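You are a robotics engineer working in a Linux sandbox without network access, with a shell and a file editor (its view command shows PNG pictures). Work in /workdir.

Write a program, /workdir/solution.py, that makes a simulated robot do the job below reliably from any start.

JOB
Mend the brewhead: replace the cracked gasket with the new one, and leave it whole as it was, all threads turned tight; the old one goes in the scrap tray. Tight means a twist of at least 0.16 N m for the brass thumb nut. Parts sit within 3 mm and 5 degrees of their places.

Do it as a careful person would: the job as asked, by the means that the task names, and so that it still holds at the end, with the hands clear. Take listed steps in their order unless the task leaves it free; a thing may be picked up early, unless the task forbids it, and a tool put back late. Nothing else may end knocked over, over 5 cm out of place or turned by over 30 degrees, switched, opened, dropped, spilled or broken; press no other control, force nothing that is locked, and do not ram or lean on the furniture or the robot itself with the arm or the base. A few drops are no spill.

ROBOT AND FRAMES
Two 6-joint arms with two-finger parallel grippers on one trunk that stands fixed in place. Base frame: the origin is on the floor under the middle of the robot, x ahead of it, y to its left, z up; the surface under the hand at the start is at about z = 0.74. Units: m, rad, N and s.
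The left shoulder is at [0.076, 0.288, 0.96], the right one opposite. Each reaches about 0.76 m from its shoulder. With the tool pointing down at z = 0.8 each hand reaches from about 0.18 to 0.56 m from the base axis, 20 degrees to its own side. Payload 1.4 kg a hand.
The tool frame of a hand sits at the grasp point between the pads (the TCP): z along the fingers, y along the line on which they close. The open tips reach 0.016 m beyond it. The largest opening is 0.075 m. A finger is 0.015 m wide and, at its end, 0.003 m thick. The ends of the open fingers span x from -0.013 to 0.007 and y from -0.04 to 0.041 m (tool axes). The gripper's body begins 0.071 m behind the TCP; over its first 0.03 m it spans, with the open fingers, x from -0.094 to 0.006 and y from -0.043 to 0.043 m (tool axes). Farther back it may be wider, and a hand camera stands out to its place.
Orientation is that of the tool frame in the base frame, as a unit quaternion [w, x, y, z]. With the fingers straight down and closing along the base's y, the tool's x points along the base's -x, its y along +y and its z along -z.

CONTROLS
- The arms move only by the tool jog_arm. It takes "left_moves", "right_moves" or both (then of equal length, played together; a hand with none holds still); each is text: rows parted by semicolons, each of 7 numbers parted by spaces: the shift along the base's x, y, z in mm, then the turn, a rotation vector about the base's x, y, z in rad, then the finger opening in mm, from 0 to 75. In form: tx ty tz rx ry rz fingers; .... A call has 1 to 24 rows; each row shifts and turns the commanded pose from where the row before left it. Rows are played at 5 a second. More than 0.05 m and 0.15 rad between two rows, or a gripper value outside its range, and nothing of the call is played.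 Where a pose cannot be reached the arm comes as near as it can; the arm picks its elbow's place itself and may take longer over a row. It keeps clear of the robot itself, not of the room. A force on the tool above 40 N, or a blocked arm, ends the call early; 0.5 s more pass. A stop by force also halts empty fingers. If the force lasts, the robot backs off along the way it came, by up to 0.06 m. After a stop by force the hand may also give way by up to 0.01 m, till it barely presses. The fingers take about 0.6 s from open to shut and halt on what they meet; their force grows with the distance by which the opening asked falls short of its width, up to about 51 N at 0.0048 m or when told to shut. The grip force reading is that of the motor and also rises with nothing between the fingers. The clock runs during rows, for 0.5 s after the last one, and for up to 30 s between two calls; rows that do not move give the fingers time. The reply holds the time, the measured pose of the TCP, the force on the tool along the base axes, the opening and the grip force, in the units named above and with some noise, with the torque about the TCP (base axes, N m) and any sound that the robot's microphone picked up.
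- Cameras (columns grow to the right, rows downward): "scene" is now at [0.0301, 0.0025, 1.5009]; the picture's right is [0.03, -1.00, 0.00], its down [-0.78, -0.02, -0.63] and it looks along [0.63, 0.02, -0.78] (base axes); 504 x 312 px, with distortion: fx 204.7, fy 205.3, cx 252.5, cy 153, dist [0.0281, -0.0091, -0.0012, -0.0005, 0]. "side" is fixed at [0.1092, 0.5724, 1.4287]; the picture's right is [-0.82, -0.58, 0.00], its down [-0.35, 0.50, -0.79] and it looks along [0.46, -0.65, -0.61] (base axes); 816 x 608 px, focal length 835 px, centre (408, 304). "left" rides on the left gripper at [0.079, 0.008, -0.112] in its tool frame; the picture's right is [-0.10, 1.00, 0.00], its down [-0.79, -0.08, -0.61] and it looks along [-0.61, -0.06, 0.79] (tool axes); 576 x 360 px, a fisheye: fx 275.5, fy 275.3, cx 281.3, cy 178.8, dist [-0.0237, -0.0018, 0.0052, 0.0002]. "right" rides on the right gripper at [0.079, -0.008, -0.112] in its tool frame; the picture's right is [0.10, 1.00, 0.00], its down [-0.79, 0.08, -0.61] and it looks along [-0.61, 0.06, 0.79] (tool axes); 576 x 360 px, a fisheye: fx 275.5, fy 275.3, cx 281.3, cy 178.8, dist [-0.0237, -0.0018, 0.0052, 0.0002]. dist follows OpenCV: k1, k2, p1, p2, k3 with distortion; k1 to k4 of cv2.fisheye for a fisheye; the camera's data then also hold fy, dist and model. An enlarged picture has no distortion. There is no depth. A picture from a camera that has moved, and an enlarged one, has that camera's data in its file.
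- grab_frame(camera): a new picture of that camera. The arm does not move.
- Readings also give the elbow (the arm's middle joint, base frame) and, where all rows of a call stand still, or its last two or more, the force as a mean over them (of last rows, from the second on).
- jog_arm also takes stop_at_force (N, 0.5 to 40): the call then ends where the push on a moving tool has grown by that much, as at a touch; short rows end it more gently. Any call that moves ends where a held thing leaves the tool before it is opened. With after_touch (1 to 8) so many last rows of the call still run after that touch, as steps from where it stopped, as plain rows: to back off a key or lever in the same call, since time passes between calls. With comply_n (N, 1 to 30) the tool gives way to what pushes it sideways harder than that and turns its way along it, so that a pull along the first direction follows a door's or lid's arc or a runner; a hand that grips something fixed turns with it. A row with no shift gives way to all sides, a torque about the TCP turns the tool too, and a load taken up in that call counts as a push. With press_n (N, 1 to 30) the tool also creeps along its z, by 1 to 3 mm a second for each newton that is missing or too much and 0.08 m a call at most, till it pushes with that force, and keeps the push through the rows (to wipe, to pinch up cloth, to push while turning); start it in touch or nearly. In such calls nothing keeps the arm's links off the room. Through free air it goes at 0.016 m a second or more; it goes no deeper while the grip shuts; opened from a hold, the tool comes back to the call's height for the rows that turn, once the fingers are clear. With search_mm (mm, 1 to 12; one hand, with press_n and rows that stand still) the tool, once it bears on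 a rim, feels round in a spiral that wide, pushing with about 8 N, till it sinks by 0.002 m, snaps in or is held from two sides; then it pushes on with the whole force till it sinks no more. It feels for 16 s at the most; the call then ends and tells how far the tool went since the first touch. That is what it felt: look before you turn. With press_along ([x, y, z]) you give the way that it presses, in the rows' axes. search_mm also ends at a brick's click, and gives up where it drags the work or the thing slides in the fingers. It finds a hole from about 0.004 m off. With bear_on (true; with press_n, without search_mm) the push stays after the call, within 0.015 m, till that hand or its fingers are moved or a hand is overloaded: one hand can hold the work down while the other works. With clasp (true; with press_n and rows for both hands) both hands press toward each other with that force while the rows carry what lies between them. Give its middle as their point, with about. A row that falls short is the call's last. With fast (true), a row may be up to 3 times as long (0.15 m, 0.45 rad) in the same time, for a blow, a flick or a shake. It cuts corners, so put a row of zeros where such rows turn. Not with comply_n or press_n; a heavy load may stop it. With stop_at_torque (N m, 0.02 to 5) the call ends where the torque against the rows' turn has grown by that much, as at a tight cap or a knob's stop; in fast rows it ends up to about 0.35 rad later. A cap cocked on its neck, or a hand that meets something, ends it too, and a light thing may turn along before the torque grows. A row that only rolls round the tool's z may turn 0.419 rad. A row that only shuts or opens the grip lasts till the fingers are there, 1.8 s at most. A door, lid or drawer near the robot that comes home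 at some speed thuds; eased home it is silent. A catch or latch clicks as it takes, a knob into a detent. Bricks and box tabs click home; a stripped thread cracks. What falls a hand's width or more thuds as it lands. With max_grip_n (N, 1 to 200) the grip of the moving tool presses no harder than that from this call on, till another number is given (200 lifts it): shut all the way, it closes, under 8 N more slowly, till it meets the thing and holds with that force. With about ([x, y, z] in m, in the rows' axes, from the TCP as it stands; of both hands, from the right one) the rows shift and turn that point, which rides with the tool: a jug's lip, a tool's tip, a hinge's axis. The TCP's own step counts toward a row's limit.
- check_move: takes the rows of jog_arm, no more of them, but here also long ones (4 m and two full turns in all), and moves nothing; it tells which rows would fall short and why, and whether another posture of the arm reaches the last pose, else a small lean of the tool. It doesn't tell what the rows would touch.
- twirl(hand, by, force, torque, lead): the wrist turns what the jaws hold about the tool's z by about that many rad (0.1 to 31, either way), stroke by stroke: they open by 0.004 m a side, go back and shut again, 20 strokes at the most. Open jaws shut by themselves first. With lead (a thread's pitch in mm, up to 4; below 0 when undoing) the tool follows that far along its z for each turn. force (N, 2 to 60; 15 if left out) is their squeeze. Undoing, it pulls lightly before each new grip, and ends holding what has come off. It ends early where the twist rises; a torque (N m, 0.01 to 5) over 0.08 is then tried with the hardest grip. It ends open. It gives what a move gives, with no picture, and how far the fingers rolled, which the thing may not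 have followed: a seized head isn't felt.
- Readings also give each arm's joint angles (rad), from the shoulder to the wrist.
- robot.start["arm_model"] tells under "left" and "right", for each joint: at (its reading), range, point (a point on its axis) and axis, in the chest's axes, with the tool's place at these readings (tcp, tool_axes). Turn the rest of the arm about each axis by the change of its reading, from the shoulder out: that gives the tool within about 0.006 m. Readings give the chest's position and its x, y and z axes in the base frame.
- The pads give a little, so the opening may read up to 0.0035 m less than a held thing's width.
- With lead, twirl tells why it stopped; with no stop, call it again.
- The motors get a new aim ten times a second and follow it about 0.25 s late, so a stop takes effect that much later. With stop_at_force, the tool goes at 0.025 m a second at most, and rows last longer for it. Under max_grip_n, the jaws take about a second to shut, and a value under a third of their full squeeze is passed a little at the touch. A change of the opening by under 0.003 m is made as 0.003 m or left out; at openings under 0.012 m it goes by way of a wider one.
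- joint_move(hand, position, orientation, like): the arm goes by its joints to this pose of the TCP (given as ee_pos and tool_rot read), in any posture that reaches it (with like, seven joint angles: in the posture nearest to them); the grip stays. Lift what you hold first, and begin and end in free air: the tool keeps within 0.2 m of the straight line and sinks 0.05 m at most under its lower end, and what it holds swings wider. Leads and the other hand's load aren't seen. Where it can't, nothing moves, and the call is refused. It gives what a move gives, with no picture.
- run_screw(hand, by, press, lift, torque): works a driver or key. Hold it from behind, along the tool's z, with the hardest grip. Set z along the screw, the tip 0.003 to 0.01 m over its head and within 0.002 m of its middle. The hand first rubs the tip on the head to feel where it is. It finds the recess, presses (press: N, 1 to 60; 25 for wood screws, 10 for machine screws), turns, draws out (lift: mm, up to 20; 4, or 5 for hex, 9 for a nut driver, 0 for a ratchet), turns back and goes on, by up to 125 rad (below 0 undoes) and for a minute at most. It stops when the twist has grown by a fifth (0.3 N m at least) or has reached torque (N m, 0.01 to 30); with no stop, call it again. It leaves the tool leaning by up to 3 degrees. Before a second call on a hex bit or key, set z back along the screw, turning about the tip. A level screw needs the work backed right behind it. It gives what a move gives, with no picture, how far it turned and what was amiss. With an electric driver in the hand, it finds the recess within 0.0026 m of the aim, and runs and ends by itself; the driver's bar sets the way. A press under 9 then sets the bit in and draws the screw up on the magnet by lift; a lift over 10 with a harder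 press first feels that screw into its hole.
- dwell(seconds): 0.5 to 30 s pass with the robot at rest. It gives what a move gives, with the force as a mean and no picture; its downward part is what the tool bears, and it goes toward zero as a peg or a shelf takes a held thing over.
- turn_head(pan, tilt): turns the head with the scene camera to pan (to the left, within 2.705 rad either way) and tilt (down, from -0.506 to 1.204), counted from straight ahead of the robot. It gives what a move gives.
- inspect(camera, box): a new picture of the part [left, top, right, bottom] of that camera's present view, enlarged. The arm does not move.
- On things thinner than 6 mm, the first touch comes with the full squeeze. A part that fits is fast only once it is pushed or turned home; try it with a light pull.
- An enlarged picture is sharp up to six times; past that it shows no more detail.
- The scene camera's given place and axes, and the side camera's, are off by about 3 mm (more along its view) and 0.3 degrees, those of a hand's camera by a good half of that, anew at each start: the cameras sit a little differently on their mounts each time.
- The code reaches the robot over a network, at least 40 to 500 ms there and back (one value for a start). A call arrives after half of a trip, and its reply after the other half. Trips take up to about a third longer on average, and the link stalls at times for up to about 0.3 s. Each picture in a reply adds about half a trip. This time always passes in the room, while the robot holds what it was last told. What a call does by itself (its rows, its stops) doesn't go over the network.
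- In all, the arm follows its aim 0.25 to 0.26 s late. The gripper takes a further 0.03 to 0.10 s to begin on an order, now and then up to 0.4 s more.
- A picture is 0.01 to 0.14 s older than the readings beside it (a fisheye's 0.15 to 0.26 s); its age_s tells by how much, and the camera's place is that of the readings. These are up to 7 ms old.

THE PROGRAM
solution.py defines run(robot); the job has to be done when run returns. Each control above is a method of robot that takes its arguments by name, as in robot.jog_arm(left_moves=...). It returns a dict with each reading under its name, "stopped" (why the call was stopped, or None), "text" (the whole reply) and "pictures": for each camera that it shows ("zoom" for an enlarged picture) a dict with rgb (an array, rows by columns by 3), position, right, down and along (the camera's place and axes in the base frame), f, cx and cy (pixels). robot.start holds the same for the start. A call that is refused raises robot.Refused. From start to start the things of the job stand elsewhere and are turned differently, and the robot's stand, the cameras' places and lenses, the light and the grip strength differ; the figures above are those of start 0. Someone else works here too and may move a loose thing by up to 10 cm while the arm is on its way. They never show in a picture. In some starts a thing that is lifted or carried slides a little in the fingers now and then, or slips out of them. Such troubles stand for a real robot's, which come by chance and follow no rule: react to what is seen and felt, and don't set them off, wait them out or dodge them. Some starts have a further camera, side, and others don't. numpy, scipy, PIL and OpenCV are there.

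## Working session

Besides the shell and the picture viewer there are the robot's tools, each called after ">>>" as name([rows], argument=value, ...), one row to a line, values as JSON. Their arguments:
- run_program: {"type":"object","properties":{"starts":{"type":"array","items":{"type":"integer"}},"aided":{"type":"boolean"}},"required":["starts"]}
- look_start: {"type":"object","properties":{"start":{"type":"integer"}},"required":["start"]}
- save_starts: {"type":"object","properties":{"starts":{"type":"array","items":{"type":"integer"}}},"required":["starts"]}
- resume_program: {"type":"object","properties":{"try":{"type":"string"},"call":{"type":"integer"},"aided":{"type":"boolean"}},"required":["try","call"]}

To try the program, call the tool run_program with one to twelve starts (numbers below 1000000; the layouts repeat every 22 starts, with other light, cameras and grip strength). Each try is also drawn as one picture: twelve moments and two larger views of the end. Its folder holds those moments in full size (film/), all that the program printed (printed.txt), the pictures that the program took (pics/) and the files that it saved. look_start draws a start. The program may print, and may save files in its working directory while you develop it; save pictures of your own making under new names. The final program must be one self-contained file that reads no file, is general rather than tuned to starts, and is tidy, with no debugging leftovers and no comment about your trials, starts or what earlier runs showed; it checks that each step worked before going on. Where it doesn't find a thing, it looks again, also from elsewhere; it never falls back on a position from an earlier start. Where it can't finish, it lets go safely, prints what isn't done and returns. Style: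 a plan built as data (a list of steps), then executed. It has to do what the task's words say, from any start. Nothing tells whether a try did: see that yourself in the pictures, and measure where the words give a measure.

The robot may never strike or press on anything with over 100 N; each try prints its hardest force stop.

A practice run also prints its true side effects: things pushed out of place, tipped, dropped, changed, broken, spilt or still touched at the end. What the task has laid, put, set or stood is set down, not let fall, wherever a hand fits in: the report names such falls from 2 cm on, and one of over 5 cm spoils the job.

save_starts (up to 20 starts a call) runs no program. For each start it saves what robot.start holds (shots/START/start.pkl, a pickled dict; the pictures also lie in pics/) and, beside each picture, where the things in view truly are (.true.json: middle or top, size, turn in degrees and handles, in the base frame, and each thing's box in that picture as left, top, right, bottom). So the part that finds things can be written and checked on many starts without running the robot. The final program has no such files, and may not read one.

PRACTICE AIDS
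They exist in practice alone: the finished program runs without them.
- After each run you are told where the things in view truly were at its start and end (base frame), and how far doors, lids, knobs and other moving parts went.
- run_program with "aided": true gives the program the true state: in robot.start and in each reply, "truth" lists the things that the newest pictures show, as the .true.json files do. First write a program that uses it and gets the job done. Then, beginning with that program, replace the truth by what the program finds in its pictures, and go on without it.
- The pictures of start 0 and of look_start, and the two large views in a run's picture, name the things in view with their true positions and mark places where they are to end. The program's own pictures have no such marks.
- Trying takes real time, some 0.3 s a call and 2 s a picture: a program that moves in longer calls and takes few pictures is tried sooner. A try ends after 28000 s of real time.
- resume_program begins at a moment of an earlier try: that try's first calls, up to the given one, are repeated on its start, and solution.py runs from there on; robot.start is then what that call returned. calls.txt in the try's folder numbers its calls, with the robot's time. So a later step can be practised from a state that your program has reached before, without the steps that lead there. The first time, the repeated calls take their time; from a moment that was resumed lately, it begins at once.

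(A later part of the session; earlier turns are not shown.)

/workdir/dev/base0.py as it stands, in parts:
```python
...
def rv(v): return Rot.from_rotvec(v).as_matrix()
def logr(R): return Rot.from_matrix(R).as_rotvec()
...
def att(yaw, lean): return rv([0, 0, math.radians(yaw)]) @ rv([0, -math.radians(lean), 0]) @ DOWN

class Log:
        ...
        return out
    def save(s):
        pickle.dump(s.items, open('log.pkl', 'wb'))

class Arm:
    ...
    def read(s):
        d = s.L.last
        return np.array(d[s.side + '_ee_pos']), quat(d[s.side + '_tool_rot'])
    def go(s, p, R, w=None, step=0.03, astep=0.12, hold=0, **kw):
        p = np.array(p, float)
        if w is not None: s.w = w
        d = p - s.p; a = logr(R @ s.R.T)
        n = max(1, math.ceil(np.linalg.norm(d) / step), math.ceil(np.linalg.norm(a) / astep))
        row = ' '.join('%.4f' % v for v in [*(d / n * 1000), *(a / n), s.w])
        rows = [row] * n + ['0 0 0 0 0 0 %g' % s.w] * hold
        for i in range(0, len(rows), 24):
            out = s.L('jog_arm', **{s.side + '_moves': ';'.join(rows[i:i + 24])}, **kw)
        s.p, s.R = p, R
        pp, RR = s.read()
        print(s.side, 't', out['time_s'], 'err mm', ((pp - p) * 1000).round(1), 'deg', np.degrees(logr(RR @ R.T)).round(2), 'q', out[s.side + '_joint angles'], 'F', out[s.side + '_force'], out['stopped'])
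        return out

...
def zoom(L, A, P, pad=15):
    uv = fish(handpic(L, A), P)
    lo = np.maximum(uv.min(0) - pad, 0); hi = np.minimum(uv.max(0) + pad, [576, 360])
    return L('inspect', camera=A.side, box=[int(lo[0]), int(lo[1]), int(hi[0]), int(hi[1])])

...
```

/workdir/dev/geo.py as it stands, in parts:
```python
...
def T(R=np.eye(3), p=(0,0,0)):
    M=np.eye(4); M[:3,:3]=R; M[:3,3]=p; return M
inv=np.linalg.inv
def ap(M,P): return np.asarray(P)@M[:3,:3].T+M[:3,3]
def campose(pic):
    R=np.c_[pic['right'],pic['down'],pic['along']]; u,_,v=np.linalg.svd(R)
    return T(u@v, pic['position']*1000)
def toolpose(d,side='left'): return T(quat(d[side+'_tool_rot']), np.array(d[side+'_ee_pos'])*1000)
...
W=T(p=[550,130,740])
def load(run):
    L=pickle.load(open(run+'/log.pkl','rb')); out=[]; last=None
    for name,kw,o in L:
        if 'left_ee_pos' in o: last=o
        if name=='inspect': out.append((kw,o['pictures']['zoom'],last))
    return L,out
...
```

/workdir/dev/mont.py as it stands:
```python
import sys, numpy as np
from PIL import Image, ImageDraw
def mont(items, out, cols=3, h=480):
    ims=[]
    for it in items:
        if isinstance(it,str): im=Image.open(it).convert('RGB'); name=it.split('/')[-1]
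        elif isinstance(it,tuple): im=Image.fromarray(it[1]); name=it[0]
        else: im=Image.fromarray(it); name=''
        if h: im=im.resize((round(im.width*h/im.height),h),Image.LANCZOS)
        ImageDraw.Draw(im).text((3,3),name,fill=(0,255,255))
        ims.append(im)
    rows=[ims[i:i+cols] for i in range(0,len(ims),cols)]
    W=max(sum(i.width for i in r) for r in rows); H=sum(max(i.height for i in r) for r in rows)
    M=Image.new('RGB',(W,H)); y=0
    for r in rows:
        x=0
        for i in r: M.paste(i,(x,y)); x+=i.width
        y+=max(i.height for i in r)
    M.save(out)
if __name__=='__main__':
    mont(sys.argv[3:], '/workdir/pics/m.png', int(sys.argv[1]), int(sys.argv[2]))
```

View /workdir/pics/m.png

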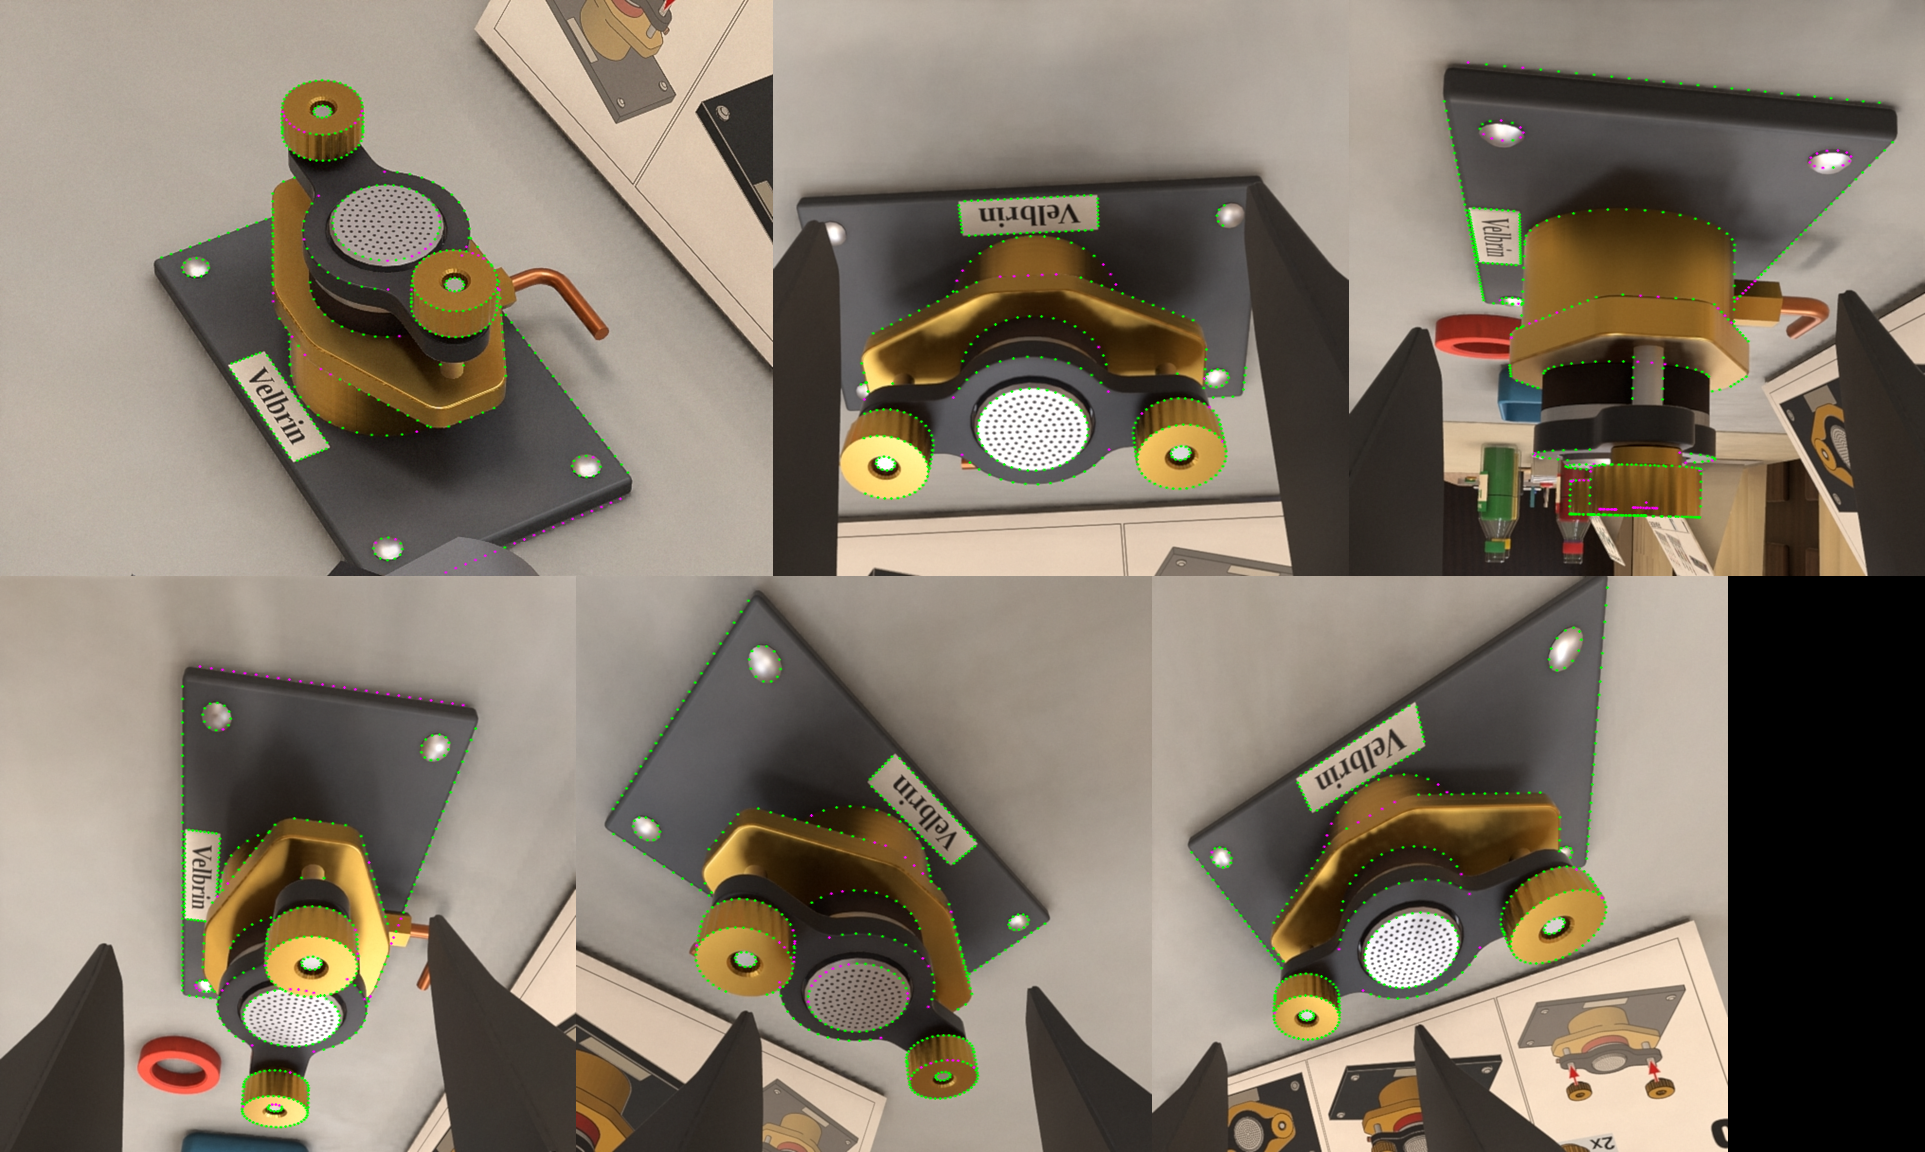

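```bash
cd /workdir && cat > dev/kin1.py <<'EOF'
from geo import *
from scipy.optimize import least_squares
np.set_printoptions(suppress=True,linewidth=200)
g,views=pickle.load(open('/workdir/dev/views2.pkl','rb'))
J=[0,1,3,4,5,6]
def mkfk(st):
    m=st['arm_model']['left']; at=np.array(m['at'])[J]; pt=np.array(m['point'])[J]*1000+[0,0,960]; ax=np.array(m['axis'])[J]; ax/=np.linalg.norm(ax,axis=1)[:,None]
    R=np.array(m['tool_axes']).T; u,_,v=np.linalg.svd(R); T0=T(u@v,np.array(m['tcp'])*1000+[0,0,960])
    def fk(q):
        M=np.eye(4)
        for i in range(6):
            R=rv(ax[i]*(q[i]-at[i])); M=M@T(R,pt[i]-R@pt[i])
        return M@T0
    return fk
def diff(A,B): return np.r_[A[:3,3]-B[:3,3],np.degrees(logr(A[:3,:3]@B[:3,:3].T))]
def X(x): return T(rv(np.radians(x[3:])),x[:3])
for run in sorted({d['run'] for d in views}):
    L,_=load(run); fk=mkfk(L[0][2])
    ds=[d for d in views if d['run']==run and d['i']>=7 and d['sc']>0.7]
    mount=[inv(toolpose(d['last']))@d['C'] for d in ds]
    st=L[0][2]; M0=inv(toolpose(st))@campose(st['pictures']['left'])
    if run[-1]=='0':
        print('fk-vs-read',np.array([diff(fk(np.array(d['last']['left_joint angles'])[J]),toolpose(d['last'])) for d in ds]).round(2))
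        print('mount',np.array([diff(m,M0) for m in mount]).round(2))
    qs=[least_squares(lambda q:diff(fk(q)@M0,d['C']),np.array(d['last']['left_joint angles'])[J]).x for d in ds]
    for name,sig in [('joints+mount',[5]*6+[2]*3+[.2]*3+[.01]*3+[.001]*3+[.001]*6),('+base',[5]*6+[2]*3+[.2]*3+[20]*3+[3]*3+[.001]*6),('+gain',[5]*6+[2]*3+[.2]*3+[.01]*3+[.001]*3+[2]*6),('both',[5]*6+[2]*3+[.2]*3+[20]*3+[3]*3+[2]*6)]:
        def res(x):
            return np.r_[np.concatenate([diff(X(x[12:18])@fk(q+np.radians(x[:6]+x[18:]*(q-qs[0])))@X(x[6:12]),W@inv(d['M'])@inv(M0))/[.3,.3,.3,.1,.1,.1] for q,d in zip(qs,ds)]),x/np.array(sig)]
        r=least_squares(res,np.zeros(24)); e=r.fun[:-24].reshape(-1,6)*[.3,.3,.3,.1,.1,.1]
        print(run[-1],name,'rms',np.sqrt((e**2).mean(0)).round(2),r.x[np.array(sig)>.05].round(1))
EOF
cd dev && python3 kin1.py
```

```text
fk-vs-read [[-0.2  -0.3   0.39 -0.01  0.08 -0.06]
 [ 0.04  0.01 -0.16 -0.1  -0.    0.02]
 [ 0.03  0.18 -0.42  0.08  0.02  0.09]
 [-0.1   0.16 -0.59 -0.06  0.15  0.14]
 [-0.27 -0.63 -0.3  -0.06  0.09 -0.03]
 [ 0.02  0.07  0.32 -0.06  0.07 -0.05]
 [-0.06  0.15  0.29 -0.03 -0.02 -0.02]
 [-0.31  0.33 -0.17  0.06 -0.01  0.05]
 [-0.25 -0.33  0.48 -0.05 -0.02 -0.11]
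 [-0.5   0.71 -0.39  0.06  0.2   0.06]
 [-0.09  0.12 -0.05  0.02  0.03 -0.14]
 [-0.23 -0.53  0.21 -0.12 -0.02  0.04]]
mount [[-0.03  0.22 -0.31 -0.01  0.08  0.02]
 [-0.05  0.3   0.3   0.07 -0.09 -0.06]
 [ 0.16 -0.13  0.05 -0.03 -0.01  0.03]
 [ 0.07  0.03  0.3   0.08 -0.03 -0.06]
 [ 0.16  0.26  0.11  0.02 -0.05  0.  ]
 [ 0.06  0.57  0.23  0.1  -0.01  0.06]
 [ 0.02  0.44 -0.23  0.09 -0.02  0.01]
 [ 0.18  0.38  0.04  0.06 -0.08  0.03]
 [ 0.29  0.46 -0.16  0.09 -0.04  0.03]
 [ 0.18  0.26 -0.23  0.09  0.01  0.  ]
 [ 0.13  0.43 -0.21  0.06 -0.    0.06]
 [ 0.39  0.31  0.08  0.03  0.01 -0.07]]
0 joints+mount rms [1.67 2.71 1.1  0.15 0.3  0.17] [-0.4  3.3 -4.4  5.6  0.5  1.5 -2.4  0.4 -2.9  0.1  0.3 -0. ]
0 +base rms [1.55 1.3  0.4  0.16 0.28 0.13] [-1.9  3.5 -2.5  5.4  0.2  2.4  0.1 -0.1 -0.8 -0.1  0.4 -0.  26.1  4.9 -1.8 -0.2 -1.7 -2.2]
0 +gain rms [1.4  1.5  0.88 0.21 0.32 0.26] [-0.6  3.9 -5.7  6.2  0.5  1.4  0.2 -0.2 -3.6  0.1  0.5 -0.  -1.7  0.7  0.8  0.2  0.7 -0.2]
0 both rms [1.39 1.17 0.47 0.11 0.25 0.15] [-0.7  3.7 -3.9  5.5 -0.   2.4  0.5 -0.4 -1.2 -0.2  0.2 -0.  13.4 12.5  1.   0.3 -0.7 -1.  -1.4  0.   0.2 -0.2 -0.3 -0.1]
1 joints+mount rms [1.76 2.51 1.01 0.19 0.32 0.14] [-1.2  2.8 -3.2  4.3 -1.2  1.3 -2.1  1.4 -2.7  0.3  0.4 -0. ]
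1 +base rms [1.02 0.95 0.43 0.14 0.24 0.11] [-1.9  2.2 -0.9  3.9 -1.4  2.2  1.   0.8  0.7 -0.   0.3 -0.  21.   5.3  0.6 -0.1 -1.1 -1.6]
1 +gain rms [1.12 1.32 0.83 0.25 0.28 0.26] [-1.3  3.3 -4.6  4.9 -1.2  1.2  0.8  0.8 -2.8  0.3  0.6 -0.  -1.5  0.9  0.9  0.1  0.9 -0.3]
1 both rms [0.88 0.9  0.43 0.08 0.13 0.12] [-1.1  1.6 -1.4  4.  -1.5  2.2  1.2  0.6  0.9 -0.1  0.1 -0.  12.6  8.7  0.2  0.1 -0.4 -0.8 -0.8  0.1 -0.2 -0.6 -0.3 -0.1]
2 joints+mount rms [1.53 1.15 1.22 0.21 0.27 0.1 ] [ 0.1 -1.6  2.1 -1.8 -0.4 -1.1  2.4 -2.4  3.5 -0.2  0.   0. ]
2 +base rms [0.48 0.64 0.37 0.09 0.14 0.09] [-0.1  1.  -0.2 -1.9 -0.5 -1.1  0.7 -1.9  2.  -0.2  0.3  0.   1.7  1.7  2.5 -0.  -0.7 -0.1]
2 +gain rms [0.76 0.71 0.59 0.13 0.15 0.14] [ 0.2 -2.2  3.  -2.4 -0.4 -1.   1.  -1.9  5.  -0.2 -0.2  0.   0.8 -0.3 -1.3 -1.3 -0.8  0.2]
2 both rms [0.34 0.63 0.36 0.06 0.06 0.09] [ 0.   0.2  0.2 -1.8 -0.4 -1.1  0.7 -1.9  2.7 -0.2  0.2  0.   0.9 -0.1  0.5 -0.1 -0.5 -0.1  0.2  0.2 -0.3 -0.6 -0.2  0.1]
4 joints+mount rms [0.82 1.09 0.44 0.13 0.14 0.09] [ 0.2  0.7 -0.8  1.   1.1  0.3 -2.1  1.2 -0.4  0.   0.3 -0. ]
4 +base rms [0.56 0.71 0.3  0.1  0.13 0.08] [-0.7  1.   0.1  0.8  1.   0.5 -0.9  1.   0.8 -0.   0.3 -0.  11.9 -0.1  0.6 -0.1 -0.9 -1.1]
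4 +gain rms [0.53 0.77 0.34 0.12 0.13 0.11] [ 0.2  0.8 -1.2  1.2  1.1  0.2 -0.8  1.   0.1  0.1  0.4 -0.  -0.4  0.4  0.2 -0.3  0.6 -0. ]
4 both rms [0.37 0.71 0.33 0.08 0.07 0.07] [-0.6  0.1  0.5  0.9  1.1  0.5 -0.9  1.   1.2 -0.   0.2 -0.   9.8 -1.5 -1.7 -0.2 -0.6 -1.   0.1  0.1 -0.4 -0.7 -0.   0.1]
5 joints+mount rms [2.21 1.67 1.76 0.29 0.32 0.09] [-0.  -2.6  3.5 -2.9 -0.4  2.5  4.  -2.   2.7  0.1  0.1  0. ]
5 +base rms [0.39 0.56 0.39 0.08 0.1  0.09] [ 0.7  0.5  0.1 -3.  -0.5  2.6  1.4 -1.5  0.9  0.1  0.4  0.  -6.7  4.4  4.4  0.  -0.1  0.6]
5 +gain rms [1.03 0.75 0.73 0.16 0.21 0.2 ] [ 0.1 -3.4  4.8 -3.7 -0.4  2.7  1.6 -1.4  4.6  0.1 -0.3  0.   1.2 -0.4 -1.6 -1.4 -1.3  0.3]
5 both rms [0.28 0.56 0.31 0.05 0.04 0.08] [ 0.7 -0.4  0.5 -2.7 -0.4  2.7  1.2 -1.5  1.3  0.1  0.3  0.  -6.5  2.7  1.4 -0.1 -0.1  0.6  0.2  0.4 -0.2 -0.5 -0.2  0.1]
8 joints+mount rms [2.81 5.39 1.74 0.12 0.26 0.34] [-0.4  4.  -5.7  7.9 -0.5  1.4 -0.4  3.4 -1.6  0.2  0.3 -0. ]
8 +base rms [3.05 3.7  0.9  0.49 0.37 0.46] [ -4.    7.   -4.7   8.3  -1.3   3.    0.2   2.3  -5.3  -0.3   0.8  -0.   61.8   8.  -14.1  -0.5  -4.8  -5.3]
8 +gain rms [2.6  4.68 1.05 0.11 0.25 0.43] [-0.8  5.1 -6.3  7.4 -0.6  1.1  1.6  2.8 -7.5  0.1  0.1 -0.  -3.6 -2.5 -0.8 -0.5 -0.4 -0.5]
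8 both rms [2.26 3.74 0.9  0.31 0.3  0.55] [-2.8  9.1 -6.1  6.8 -1.9  2.9  1.2  2.  -7.2 -0.4  0.1 -0.  46.8 21.2 -0.1  0.2 -3.7 -3.7 -3.4 -3.1 -1.1 -0.5 -1.6 -0.4]
```

```bash
cd /workdir && cat > dev/kin2.py <<'EOF'
from geo import *
from scipy.optimize import least_squares
np.set_printoptions(suppress=True,linewidth=220)
g,views=pickle.load(open('/workdir/dev/views2.pkl','rb'))
J=[0,1,3,4,5,6]
def mk(st):
    m=st['arm_model']['left']; at=np.array(m['at'])[J]; pt=np.array(m['point'])[J]*1000+[0,0,960]; ax=np.array(m['axis'])[J]; ax/=np.linalg.norm(ax,axis=1)[:,None]
    R=np.array(m['tool_axes']).T; u,_,v=np.linalg.svd(R); T0=T(u@v,np.array(m['tcp'])*1000+[0,0,960])
    q0=np.array([0,0.8,1.1,1.2416,np.pi/2,0]); M=np.eye(4); P=[];A=[]
    for i in range(6):
        P.append(ap(M,pt[i])); A.append(M[:3,:3]@ax[i]); R=rv(ax[i]*(q0[i]-at[i])); M=M@T(R,pt[i]-R@pt[i])
    T0=M@T0
    def fk(q,tr=np.zeros((7,3))):
        M=np.eye(4)
        for i in range(6):
            R=rv(A[i]*(q[i]-q0[i])); M=M@T(R,P[i]-R@P[i]+tr[i])
        return M@T(p=tr[6])@T0
    return fk,np.array(P),np.array(A),T0
def diff(A,B): return np.r_[A[:3,3]-B[:3,3],np.degrees(logr(A[:3,:3]@B[:3,:3].T))]
def X(x): return T(rv(np.radians(x[3:])),x[:3])
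for run in sorted({d['run'] for d in views}):
    L,_=load(run); fk,P,A,T0=mk(L[0][2])
    if run[-1]=='0': print(P.round(1),A.round(3),T0.round(3))
    ds=[d for d in views if d['run']==run and d['i']>=7 and d['sc']>0.7]
    st=L[0][2]; M0=inv(toolpose(st))@campose(st['pictures']['left'])
    qs=[least_squares(lambda q:diff(fk(q)@M0,d['C']),np.array(d['last']['left_joint angles'])[J]).x for d in ds]
    for name,sig in [('tr',[5]*6+[10]*18+[2]*3+[.2]*3+[.001]*6),('tr+gain',[5]*6+[10]*18+[2]*3+[.2]*3+[1]*6)]:
        def res(x):
            return np.r_[np.concatenate([diff(fk(q+np.radians(x[:6]+x[30:]*(q-qs[0])),x[6:27].reshape(7,3))@T(rv(np.radians(x[27:30]))),W@inv(d['M'])@inv(M0))/[.3,.3,.3,.1,.1,.1] for q,d in zip(qs,ds)]),x/np.array(sig)]
        r=least_squares(res,np.zeros(36)); e=r.fun[:-36].reshape(-1,6)*[.3,.3,.3,.1,.1,.1]
        print(run[-1],name,'rms',np.sqrt((e**2).mean(0)).round(2),r.x[:6].round(1),r.x[27:].round(2)); print('    ',*r.x[6:27].reshape(7,3).round(1))
EOF
cd dev && python3 kin2.py
```

```text
[[  60.   300.   919.1]
 [  80.   299.9  960. ]
 [ 269.3  300.  1143.9]
 [ 520.6  299.9 1121.5]
 [ 560.1  300.  1047.5]
 [ 520.6  299.9 1012.2]] [[ 0.  0. -1.]
 [ 0.  1.  0.]
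 [ 0.  1. -0.]
 [ 0.  1. -0.]
 [ 1. -0. -0.]
 [ 0.  0.  1.]] [[ -1.      0.     -0.    476.614]
 [  0.      1.     -0.    300.003]
 [  0.     -0.     -1.    881.222]
 [  0.      0.      0.      1.   ]]
0 tr rms [1.35 1.01 0.48 0.08 0.25 0.16] [ 0.1  3.2 -1.9  3.5  0.5  2.1] [-0.08  0.18  0.01 -0.   -0.    0.   -0.   -0.    0.  ]
     [17.3  7.9  6.8] [-10.7  -1.4   6.8] [-0.4 -1.3 -6.6] [ 3.5 -1.4  4.6] [-0.1 -1.3  4.2] [-0.1 -0.9 -1.9] [-1.5 -1.1 -0.1]
0 tr+gain rms [1.37 1.02 0.47 0.1  0.19 0.14] [ 0.1  2.6 -1.6  3.8  0.5  2.1] [-0.08  0.03  0.01 -0.12  1.04  0.43 -0.11 -0.4   0.05]
     [16.6  8.8  7.1] [-0.9 -1.6  7.1] [-5.  -1.6 -9.8] [ 0.6 -1.6  4.8] [ 0.  -1.6  4.3] [ 0.1 -0.7 -2.9] [-1.5 -1.2 -0.1]
1 tr rms [0.8  0.8  0.38 0.09 0.22 0.12] [-0.4  1.9 -0.8  3.  -1.3  2.1] [-0.03  0.15 -0.01 -0.   -0.    0.   -0.   -0.    0.  ]
     [15.1  5.5  2. ] [-5.9 -0.3  2. ] [ 0.6 -0.3 -2.6] [ 1.  -0.3  3.4] [-0.2 -0.3  5.7] [-0.2 -0.2 -2.8] [-2.   0.3 -0.1]
1 tr+gain rms [0.85 0.8  0.41 0.08 0.12 0.12] [-0.4  1.4 -0.5  3.1 -1.3  2.1] [-0.03 -0.03 -0.01 -0.1   0.49 -0.02 -0.5  -0.43  0.03]
     [14.5  6.9  3.3] [-0.5 -0.6  3.3] [-2.2 -0.6 -4.5] [ 0.2 -0.6  3.2] [-0.1 -0.6  4.3] [-0.  0. -4.] [-1.9  0.3 -0.2]
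2 tr rms [0.34 0.6  0.19 0.1  0.13 0.1 ] [-0.   0.4 -0.6 -1.6 -0.4 -1.2] [-0.15  0.26  0.02  0.   -0.    0.   -0.   -0.    0.  ]
     [-9.   1.5  0.5] [1.5 0.  0.5] [ 1.2  0.  -0.1] [-0.8  0.  -0.8] [-0.7  0.   4.7] [-0.7  0.2 -3.8] [-1.2 -2.  -0.2]
2 tr+gain rms [0.33 0.6  0.23 0.08 0.05 0.1 ] [ 0.   0.3 -0.3 -1.9 -0.4 -1.1] [-0.16  0.15  0.02  0.27 -0.28 -0.57 -0.68 -0.19  0.07]
     [-6.6  2.1  2.2] [-3.4 -0.2  2.2] [ 1.4 -0.2  0.6] [ 1.6 -0.2 -1.6] [-0.7 -0.2  2. ] [-0.7  0.3 -4.3] [-1.1 -2.  -0.2]
4 tr rms [0.37 0.69 0.24 0.12 0.12 0.09] [ 0.3  0.4 -0.1  0.8  1.1  0.4] [-0.01  0.19 -0.01 -0.   -0.    0.   -0.    0.    0.  ]
     [ 3.  -0.8 -0.5] [ 0.3  0.3 -0.5] [ 0.4  0.3 -0.3] [-0.4  0.3  0.9] [-0.1  0.3  5.3] [-0.1 -0.  -3.2] [ 0.2  1.  -0.1]
4 tr+gain rms [0.36 0.68 0.25 0.1  0.06 0.07] [0.4 0.3 0.2 0.4 1.1 0.5] [-0.02  0.15 -0.01  0.16 -0.3  -0.69 -0.74 -0.03  0.06]
     [4.6 0.2 1.3] [-4.5  0.1  1.3] [0.6 0.1 0.6] [ 2.9  0.1 -0.1] [-0.1  0.1  2. ] [-0.1 -0.  -3.2] [ 0.3  1.  -0.1]
5 tr rms [0.25 0.53 0.19 0.07 0.1  0.09] [ 0.1  0.4 -0.6 -2.4 -0.4  2.6] [ 0.07  0.39  0.01  0.    0.    0.   -0.   -0.    0.  ]
     [-13.1   3.5   0.6] [0.4 0.2 0.6] [1.9 0.2 0.7] [-0.6  0.2 -1.6] [-0.7  0.2  3.7] [-0.7  0.5 -1.9] [-1.6 -1.4 -0.1]
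5 tr+gain rms [0.26 0.53 0.21 0.05 0.04 0.08] [ 0.1  0.  -0.2 -2.5 -0.4  2.7] [ 0.08  0.27  0.01  0.3   0.2  -0.26 -0.43 -0.24  0.1 ]
     [-10.5   3.6   1.8] [-0.8 -0.   1.8] [ 0.2 -0.  -0. ] [ 0.4 -0.  -2.1] [-0.6 -0.   2.2] [-0.6  0.6 -2.5] [-1.5 -1.5 -0.1]
8 tr rms [2.44 3.54 0.77 0.43 0.33 0.43] [ 2.2  3.  -2.8  5.9 -0.9  3.7] [-0.89  0.22 -0.04  0.   -0.    0.   -0.    0.   -0.  ]
     [23.2 -3.3 -0.5] [-14.1   5.2  -0.5] [ -7.4   5.1 -14.3] [0.5 5.1 7.9] [ 3.3  5.1 12.7] [ 3.3 -2.1  1.6] [-3.2  4.2  0.1]
8 tr+gain rms [2.46 3.48 0.83 0.41 0.32 0.43] [ 2.5  3.9 -3.1  5.2 -0.9  4. ] [-0.94  0.3  -0.04  0.2  -1.74 -1.31 -1.04  0.36 -0.03]
     [23.7 -1.6  1.8] [-29.6   5.2   1.8] [-1.2  5.2 -9.6] [7.1 5.2 7. ] [3.2 5.2 8.9] [ 3.2 -2.1  1.8] [-3.3  4.3  0.1]
```

```bash
cd /workdir/dev && python3 - <<'EOF'
src=open('kin2.py').read()
src=src[:src.index("    for name,sig in")].replace("if run[-1]=='0': print(P.round(1),A.round(3),T0.round(3))","")
src+='''
    sig=[1]*3+[5]*3+[20]*3+[.01]*15+[2]*3+[.2]*3+[.5]*6
    def res(x):
        return np.r_[np.concatenate([diff(fk(q+np.radians(x[:6]+x[30:]*(q-qs[0])),x[6:27].reshape(7,3))@T(rv(np.radians(x[27:30]))),W@inv(d['M'])@inv(M0))/[.3,.3,.3,.1,.1,.1] for q,d in zip(qs,ds)]),x/np.array(sig)]
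    r=least_squares(res,np.zeros(36),loss='soft_l1'); e=r.fun[:-36].reshape(-1,6)*[.3,.3,.3,.1,.1,.1]
    print(run[-1],r.x[:9].round(1),r.x[24:].round(2))
    if run[-1] in '0158':
        for d,ee in zip(ds,e): print('   ',d['i'],round(d['sc'],2),ee.round(2))
'''
exec(src)
EOF
```

```text
0 [ 0.1  0.5 -1.3  5.5  0.4  2.1 13.   1.5 -5.3] [-0.23  0.45  0.61 -0.09  0.09 -0.01 -0.58  0.62 -0.23 -0.57 -0.22  0.01]
    7 0.94 [-2.4   1.17 -0.41 -0.01  0.36 -0.02]
    8 0.87 [-0.17 -0.24  1.28  0.    0.19  0.05]
    9 0.76 [ 0.31 -1.27 -0.02  0.06 -0.18  0.16]
    10 0.9 [-0.14  0.22  0.05 -0.13  0.06  0.06]
    11 0.78 [-1.44  0.25 -1.01  0.04  0.09  0.01]
    12 0.87 [ 2.07 -3.58 -0.62 -0.04 -0.08 -0.29]
    13 0.89 [-0.18  0.59  0.   -0.02  0.03 -0.  ]
    14 0.86 [ 3.3  -0.46  0.17 -0.03 -0.14 -0.2 ]
    15 0.95 [-0.08  1.73  0.17 -0.13  0.16  0.24]
    17 0.85 [ 3.81 -1.81  0.24 -0.15 -0.19 -0.08]
    18 0.89 [-1.21 -0.01  0.23  0.08  0.05  0.08]
    19 0.89 [ 0.72  0.11 -0.23  0.09 -0.02 -0.19]
1 [-0.5  0.1 -0.2  3.9 -1.3  2.  13.5  3.8 -2.7] [-1.2   0.94 -0.71 -0.01  0.04 -0.01 -0.59  0.25 -0.51 -0.88 -0.27 -0.04]
    7 0.95 [-1.47  0.34 -0.49 -0.01  0.23 -0.02]
    8 0.88 [-0.32 -0.18  1.12  0.02 -0.03  0.02]
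    9 0.77 [ 0.22 -0.23 -0.12  0.07 -0.05  0.21]
    10 0.88 [ 0.22  0.58  0.12 -0.07  0.04  0.06]
    11 0.84 [-1.13  0.44 -0.32 -0.03  0.04  0.03]
    12 0.93 [ 0.04 -1.95 -0.48  0.01 -0.   -0.1 ]
    13 0.9 [-0.36  0.65 -0.29 -0.02  0.02  0.08]
    14 0.87 [ 1.5  -0.55  0.36 -0.07 -0.07 -0.2 ]
    15 0.96 [ 0.06  2.22  0.09 -0.13  0.18  0.27]
    17 0.91 [ 2.16 -0.97  0.51 -0.04 -0.14 -0.05]
    18 0.91 [-0.87 -0.39  0.4   0.11  0.03 -0.04]
    19 0.9 [ 0.7   0.11 -0.19  0.05 -0.01 -0.14]
2 [ 0.1 -0.4  0.2 -1.7 -0.4 -1.1 -7.1  1.8 -0.5] [-0.44 -1.81 -2.13 -0.19  0.19  0.01 -0.04  0.26 -0.29 -0.62 -0.09  0.05]
4 [ 0.4 -0.5  0.4  1.   1.1  0.5  5.   0.4 -2.1] [ 0.98  1.09 -0.89 -0.03  0.17 -0.01 -0.12  0.17 -0.31 -0.56  0.05  0.05]
5 [  0.1  -0.4   0.4  -2.7  -0.4   2.7 -10.8   4.2   1. ] [-1.09 -1.4  -0.82  0.07  0.31  0.01  0.    0.36 -0.19 -0.45 -0.16  0.07]
    7 0.88 [-0.61 -0.4  -0.41  0.09  0.08  0.05]
    8 0.84 [-0.17  0.4   0.33 -0.   -0.01 -0.13]
    9 0.79 [ 0.03 -0.26 -0.15  0.01 -0.01 -0.01]
    10 0.83 [ 0.43  0.47  0.07 -0.04 -0.01 -0.02]
    11 0.8 [-0.1   0.29  0.04 -0.06  0.06  0.01]
    12 0.84 [-0.18 -1.37 -0.38  0.06 -0.02 -0.11]
    13 0.81 [-0.1  -0.09 -0.36 -0.01 -0.05  0.01]
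    14 0.78 [ 0.25 -0.02  0.03  0.01 -0.03 -0.01]
    15 0.89 [ 0.31  1.17  0.53 -0.08  0.07  0.16]
    16 0.8 [-0.02  0.34  0.49 -0.03 -0.    0.11]
    17 0.82 [ 0.11 -0.44 -0.    0.02 -0.06 -0.01]
    18 0.87 [-0.04 -0.66  0.2   0.02  0.01 -0.13]
    19 0.89 [ 0.04  0.16 -0.29  0.07  0.01  0.01]
8 [ -0.2   2.5  -4.6   8.2  -0.7   1.7   7.1   2.2 -10. ] [-0.28  2.19  4.29 -0.08  0.06 -0.01 -1.42 -1.73 -1.3  -0.98 -0.47 -0.29]
    7 0.95 [-2.62 -0.08 -0.79 -0.02  0.34 -0.24]
    8 0.8 [-2.64 -7.23  2.09 -0.04 -0.01 -0.46]
    9 0.78 [ -0.06 -10.76  -0.08  -0.04  -0.04  -0.23]
    10 0.89 [-2.79 -4.68  0.29 -0.17  0.26 -0.21]
    11 0.81 [ 0.28  0.05 -0.42  0.    0.07 -0.07]
    12 0.88 [ 2.17 -0.02 -0.82  0.03 -0.04  0.47]
    13 0.86 [-0.07  4.58  0.2  -0.01  0.04  0.16]
    14 0.87 [ 2.61  6.65  0.56  0.06 -0.1   0.49]
    17 0.84 [ 4.74  4.25 -0.34  0.05 -0.19  0.83]
    18 0.88 [-0.44 -0.45  0.74  0.04 -0.02 -0.05]
    19 0.87 [ 0.21  4.05 -0.11  0.1   0.03  0.02]
```

```bash
cd /workdir/dev && python3 - <<'EOF'
src=open('kin2.py').read()
src=src[:src.index("    for name,sig in")].replace("if run[-1]=='0': print(P.round(1),A.round(3),T0.round(3))","")
src+='''
    if run[-1] in '058':
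        print(run)
        for q,d in zip(qs,ds):
            Tt=W@inv(d['M'])@inv(M0)
            qt=least_squares(lambda q:diff(fk(q),Tt),q).x
            print('  ',d['i'],np.degrees(qt-q).round(2),diff(Tt,fk(q)).round(1),q.round(2))
'''
exec(src)
EOF
```

```text
/workdir/runs/003_start0
   7 [-0.62  4.51 -7.48  7.43  0.68  1.4 ] [-1.1  6.2  1.7  2.3  3.9  2. ] [0.38 0.76 1.1  1.28 1.56 0.38]
   8 [-0.87  3.01 -4.36  6.01  0.3   1.12] [-2.4  8.2 -4.9  1.8  4.1  2. ] [0.43 0.6  1.71 0.53 1.71 0.4 ]
   9 [-1.35  2.58 -4.03  6.46 -0.68  0.95] [  1.1   8.4 -13.3   1.2   4.7   1.6] [ 0.49  0.5   2.18 -0.32  1.93  0.35]
   10 [-0.27  3.66 -5.74  6.98  0.68  1.51] [-5.5  4.5 -3.3  1.4  5.1  1.8] [ 0.2   0.65  1.43  0.82  1.32 -0.81]
   11 [ 0.23  4.32 -7.53  8.11  0.67  1.94] [-3.4 -0.5 -4.4  0.2  6.3  1.2] [-0.05  0.87  1.34  0.8   0.8  -1.39]
   12 [-0.65  4.62 -7.85  8.26  0.63  1.5 ] [-9.   8.9 -3.   1.6  5.2  2.1] [ 0.2   0.92  0.91  1.21  1.33 -1.18]
   13 [-0.65  5.51 -9.44  8.66  0.32  1.38] [-3.4  8.5 -4.3  2.   3.8  2. ] [0.44 0.96 0.84 1.25 1.9  1.29]
   14 [-0.62  5.22 -8.94  8.83  0.23  1.65] [-7.6 10.1 -7.1  1.9  4.1  2.2] [0.46 1.04 0.7  1.15 1.93 0.95]
   15 [-0.46  4.49 -7.42  7.95  0.44  1.29] [-4.9  7.2 -8.   2.   4.6  1.8] [0.42 0.88 1.03 0.8  1.57 0.  ]
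   17 [-0.4   4.58 -7.62  8.28  0.72  1.54] [-10.9   7.7  -4.8   1.8   5.5   1.9] [ 0.22  0.96  0.85  1.19  1.25 -1.15]
   18 [-0.44  4.69 -7.73  8.01  0.29  1.42] [-4.8  4.9 -5.7  1.1  4.9  1.9] [0.25 0.83 1.1  0.87 1.57 0.  ]
   19 [-0.4   5.3  -9.08  8.68  0.2   1.75] [-5.7  5.3 -4.5  1.2  4.2  2.1] [0.28 0.94 0.87 1.18 1.89 1.13]
/workdir/runs/003_start5
   7 [ 0.17 -3.43  5.56 -4.64 -0.69  2.67] [-2.7 -4.4  0.  -1.6 -2.   2.5] [0.38 0.77 1.08 1.29 1.57 0.37]
   8 [ 0.38 -2.34  3.5  -3.36 -0.52  3.07] [-3.8 -5.4  2.9 -2.4 -1.7  2.3] [0.43 0.59 1.72 0.53 1.71 0.4 ]
   9 [ 0.41 -2.12  2.86 -2.62 -0.45  2.98] [-5.9 -4.2  6.9 -3.4 -1.5  1.2] [ 0.49  0.5   2.19 -0.32  1.93  0.35]
   10 [ 0.05 -3.06  4.7  -3.89 -0.2   2.45] [-5.7 -1.2  2.6 -1.1 -1.4  2.2] [ 0.2   0.65  1.43  0.82  1.31 -0.82]
   11 [-0.35 -2.75  4.82 -3.95 -0.05  1.74] [-5.7  2.2  2.  -0.2 -0.7  1.6] [-0.06  0.87  1.33  0.81  0.8  -1.4 ]
   12 [-0.25 -4.22  7.43 -5.48 -0.25  2.25] [-4.7  1.7  1.3 -0.9 -1.6  2.4] [ 0.2   0.91  0.92  1.21  1.33 -1.18]
   13 [ 0.19 -3.88  6.99 -5.55 -0.81  2.79] [-0.3 -4.9  1.3 -2.4 -2.5  2.3] [0.44 0.96 0.83 1.26 1.9  1.3 ]
   14 [ 0.27 -4.6   8.62 -6.25 -0.77  2.91] [-2.1 -5.6  1.5 -2.8 -2.2  2.2] [0.46 1.04 0.7  1.15 1.93 0.94]
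   15 [ 0.46 -3.39  6.01 -4.73 -0.35  2.76] [-5.9 -5.5  2.7 -2.3 -1.3  1.9] [0.42 0.88 1.04 0.79 1.58 0.  ]
   16 [ 0.24 -5.18  9.82 -6.8  -0.15  2.47] [-6.1 -1.6  1.1 -1.1 -0.9  1.9] [ 0.37  1.04  0.7   1.16  1.2  -0.98]
   17 [-0.08 -4.57  8.36 -5.96 -0.21  2.3 ] [-5.2  0.5  1.1 -0.9 -1.3  2.2] [ 0.22  0.97  0.82  1.2   1.24 -1.15]
   18 [-0.   -3.35  5.75 -4.55 -0.53  2.64] [-3.9 -2.7  2.4 -1.9 -1.7  2.3] [0.25 0.83 1.1  0.87 1.57 0.  ]
   19 [ 0.   -3.85  6.87 -5.53 -0.88  2.62] [ 0.3 -3.7  1.6 -2.2 -2.8  2.3] [0.28 0.94 0.87 1.18 1.89 1.12]
/workdir/runs/003_start8
   7 [-1.07  4.58 -7.23  8.59 -0.46  1.02] [-6.4  8.5  2.   1.8  5.7  2.1] [0.38 0.76 1.1  1.28 1.57 0.38]
   8 [-2.09  4.27 -5.9   7.96 -0.99  0.29] [-2.2 14.2 -7.7  1.5  6.2  2.1] [0.42 0.59 1.73 0.51 1.71 0.4 ]
   9 [-2.58  3.68 -4.95  7.61 -2.06 -0.  ] [  2.1  14.7 -19.9   1.5   6.4   1.2] [ 0.49  0.5   2.19 -0.32  1.93  0.35]
   10 [-1.25  5.11 -7.67  9.   -0.44  0.82] [-5.2  9.2 -5.7  0.7  6.7  1.9] [ 0.2   0.65  1.43  0.82  1.31 -0.81]
   11 [-0.17  5.15 -8.61  9.98 -0.3   1.47] [-6.6  0.1 -4.9 -0.8  7.5  1.2] [-0.05  0.88  1.32  0.82  0.79 -1.4 ]
   12 [-0.5   4.83 -7.98  9.59 -0.55  1.04] [-14.8   5.3  -3.5   0.7   6.7   1.5] [ 0.2   0.91  0.92  1.21  1.32 -1.18]
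   13 [-0.22  4.52 -7.35  9.03 -0.89  1.31] [-14.    5.4  -5.2   1.6   5.6   1.4] [0.44 0.96 0.83 1.26 1.9  1.29]
   14 [-0.03  3.79 -6.    8.61 -1.02  1.31] [-17.8   5.1  -8.5   1.5   5.9   1. ] [0.46 1.02 0.74 1.13 1.93 0.94]
   17 [-0.03  4.67 -7.7   9.69 -0.59  1.15] [-18.4   2.2  -4.6   0.9   7.    1.1] [ 0.22  0.98  0.82  1.21  1.24 -1.15]
   18 [-0.73  4.33 -6.62  8.8  -0.85  1.1 ] [-12.6   6.2  -8.    0.5   6.6   1.5] [0.25 0.83 1.1  0.87 1.57 0.  ]
   19 [ 0.02  4.23 -6.85  8.91 -0.98  1.51] [-15.7   0.7  -5.6   0.5   5.9   1.3] [0.27 0.94 0.86 1.18 1.89 1.12]
```

```bash
cd /workdir && sed -i "s/^        print(s.side, 't', out\['time_s'\]/        s.L.note(s.side, 't', out['time_s']/" dev/base0.py && sed -i "s/^    def save(s):/    def note(s, *a):\n        print(*a, file=open('notes.txt', 'a'))\n    def save(s):/" dev/base0.py && cat dev/base0.py > solution.py; cat >> solution.py <<'EOF'

def run(robot):
    L = Log(robot)
    A = Arm(L, 'left'); B = Arm(L, 'right')
    A.go([0.40, 0.15, 0.86], att(0, 22), 0, hold=3)
    B.go([0.40, -0.02, 0.85], att(90, 45), hold=3)
    zoom(L, B, A.p + np.array([[-.05, 0, -.03], [.07, 0, .1]]))
    zoom(L, B, A.p + np.array([[-.02, 0, -.02], [.02, 0, .02]]))
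    L('inspect', camera='left', box=[190, 110, 380, 300])
    B.go([0.30, -0.25, 0.95], att(0, 0))
    A.go([0.50, 0.13, 0.90], att(-19, 25), 75, hold=3)
    A.go([0.55, 0.13, 0.86], att(-19, 25), 75, hold=3)
    for i in range(4):
        o = L('dwell', seconds=0.5); L.note('dwell', (np.array(o['left_ee_pos']) - A.p) * 1000)
    for ax in range(3):
        L.note('axis', ax)
        for d in [1] * 5 + [-1] * 8 + [1] * 3:
            A.go(A.p + np.eye(3)[ax] * d / 1000, A.R)
    rng = np.random.default_rng(0)
    for k in range(5):
        p = np.array([0.55, 0.13, 0.87]) + rng.normal(0, 0.008, 3); R = att(-19 + rng.normal(0, 10), 25)
        A.go(p, R); L.note('target')
        for i in range(6):
            pp, RR = A.read(); L.note('   miss', ((pp - p) * 1000).round(1), np.degrees(logr(RR @ R.T)).round(2))
            A.go(A.p + (p - pp), R @ RR.T @ A.R)
    L.note('press')
    A.go([0.45, 0.28, 0.87], att(0, 22), 0)
    A.go([0.45, 0.28, 0.785], att(0, 22), 0)
    for i in range(14):
        A.go(A.p - [0, 0, 0.003], A.R)
    for i in range(8):
        A.go(A.p + [0, 0, 0.003], A.R)
    L.save()
EOF
```

```text
(no output)
```

>>> run_program(starts=[4], aided=true)

```text
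start 4: the program ran to its end; ended at 155 s after 119 calls; force stops 0; side effects: none; picture: runs/004_start4/film.png
truly, at the start (base frame, m): new gasket middle [0.479, -0.057, 0.746], turned -81.0 degrees; shower screen middle [0.55, 0.13, 0.807], turned -90.0 degrees; black clamp plate middle [0.55, 0.13, 0.81], turned -90.0 degrees; brass thumb nut middle [0.55, 0.176, 0.824], turned -90.0 degrees; brass thumb nut middle [0.55, 0.084, 0.824], turned -90.0 degrees; cracked gasket middle [0.55, 0.13, 0.796], turned -90.0 degrees; scrap tray top [0.55, -0.19, 0.744], turned -90.0 degrees; scrap tray middle [0.55, -0.19, 0.752], turned -90.0 degrees; leaflet middle [0.751, 0.237, 0.873], turned -77.0 degrees
truly, at the end (base frame, m): new gasket middle [0.479, -0.057, 0.746], turned -81.0 degrees; shower screen middle [0.55, 0.13, 0.807], turned -90.0 degrees; black clamp plate middle [0.55, 0.13, 0.81], turned -90.0 degrees; brass thumb nut middle [0.55, 0.176, 0.824], turned -90.0 degrees; brass thumb nut middle [0.55, 0.084, 0.824], turned -90.0 degrees; cracked gasket middle [0.55, 0.13, 0.796], turned -90.0 degrees; scrap tray top [0.55, -0.19, 0.744], turned -90.0 degrees; leaflet middle [0.751, 0.237, 0.873], turned -77.0 degrees; scrap tray middle [0.55, -0.19, 0.752], turned -90.0 degrees
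```

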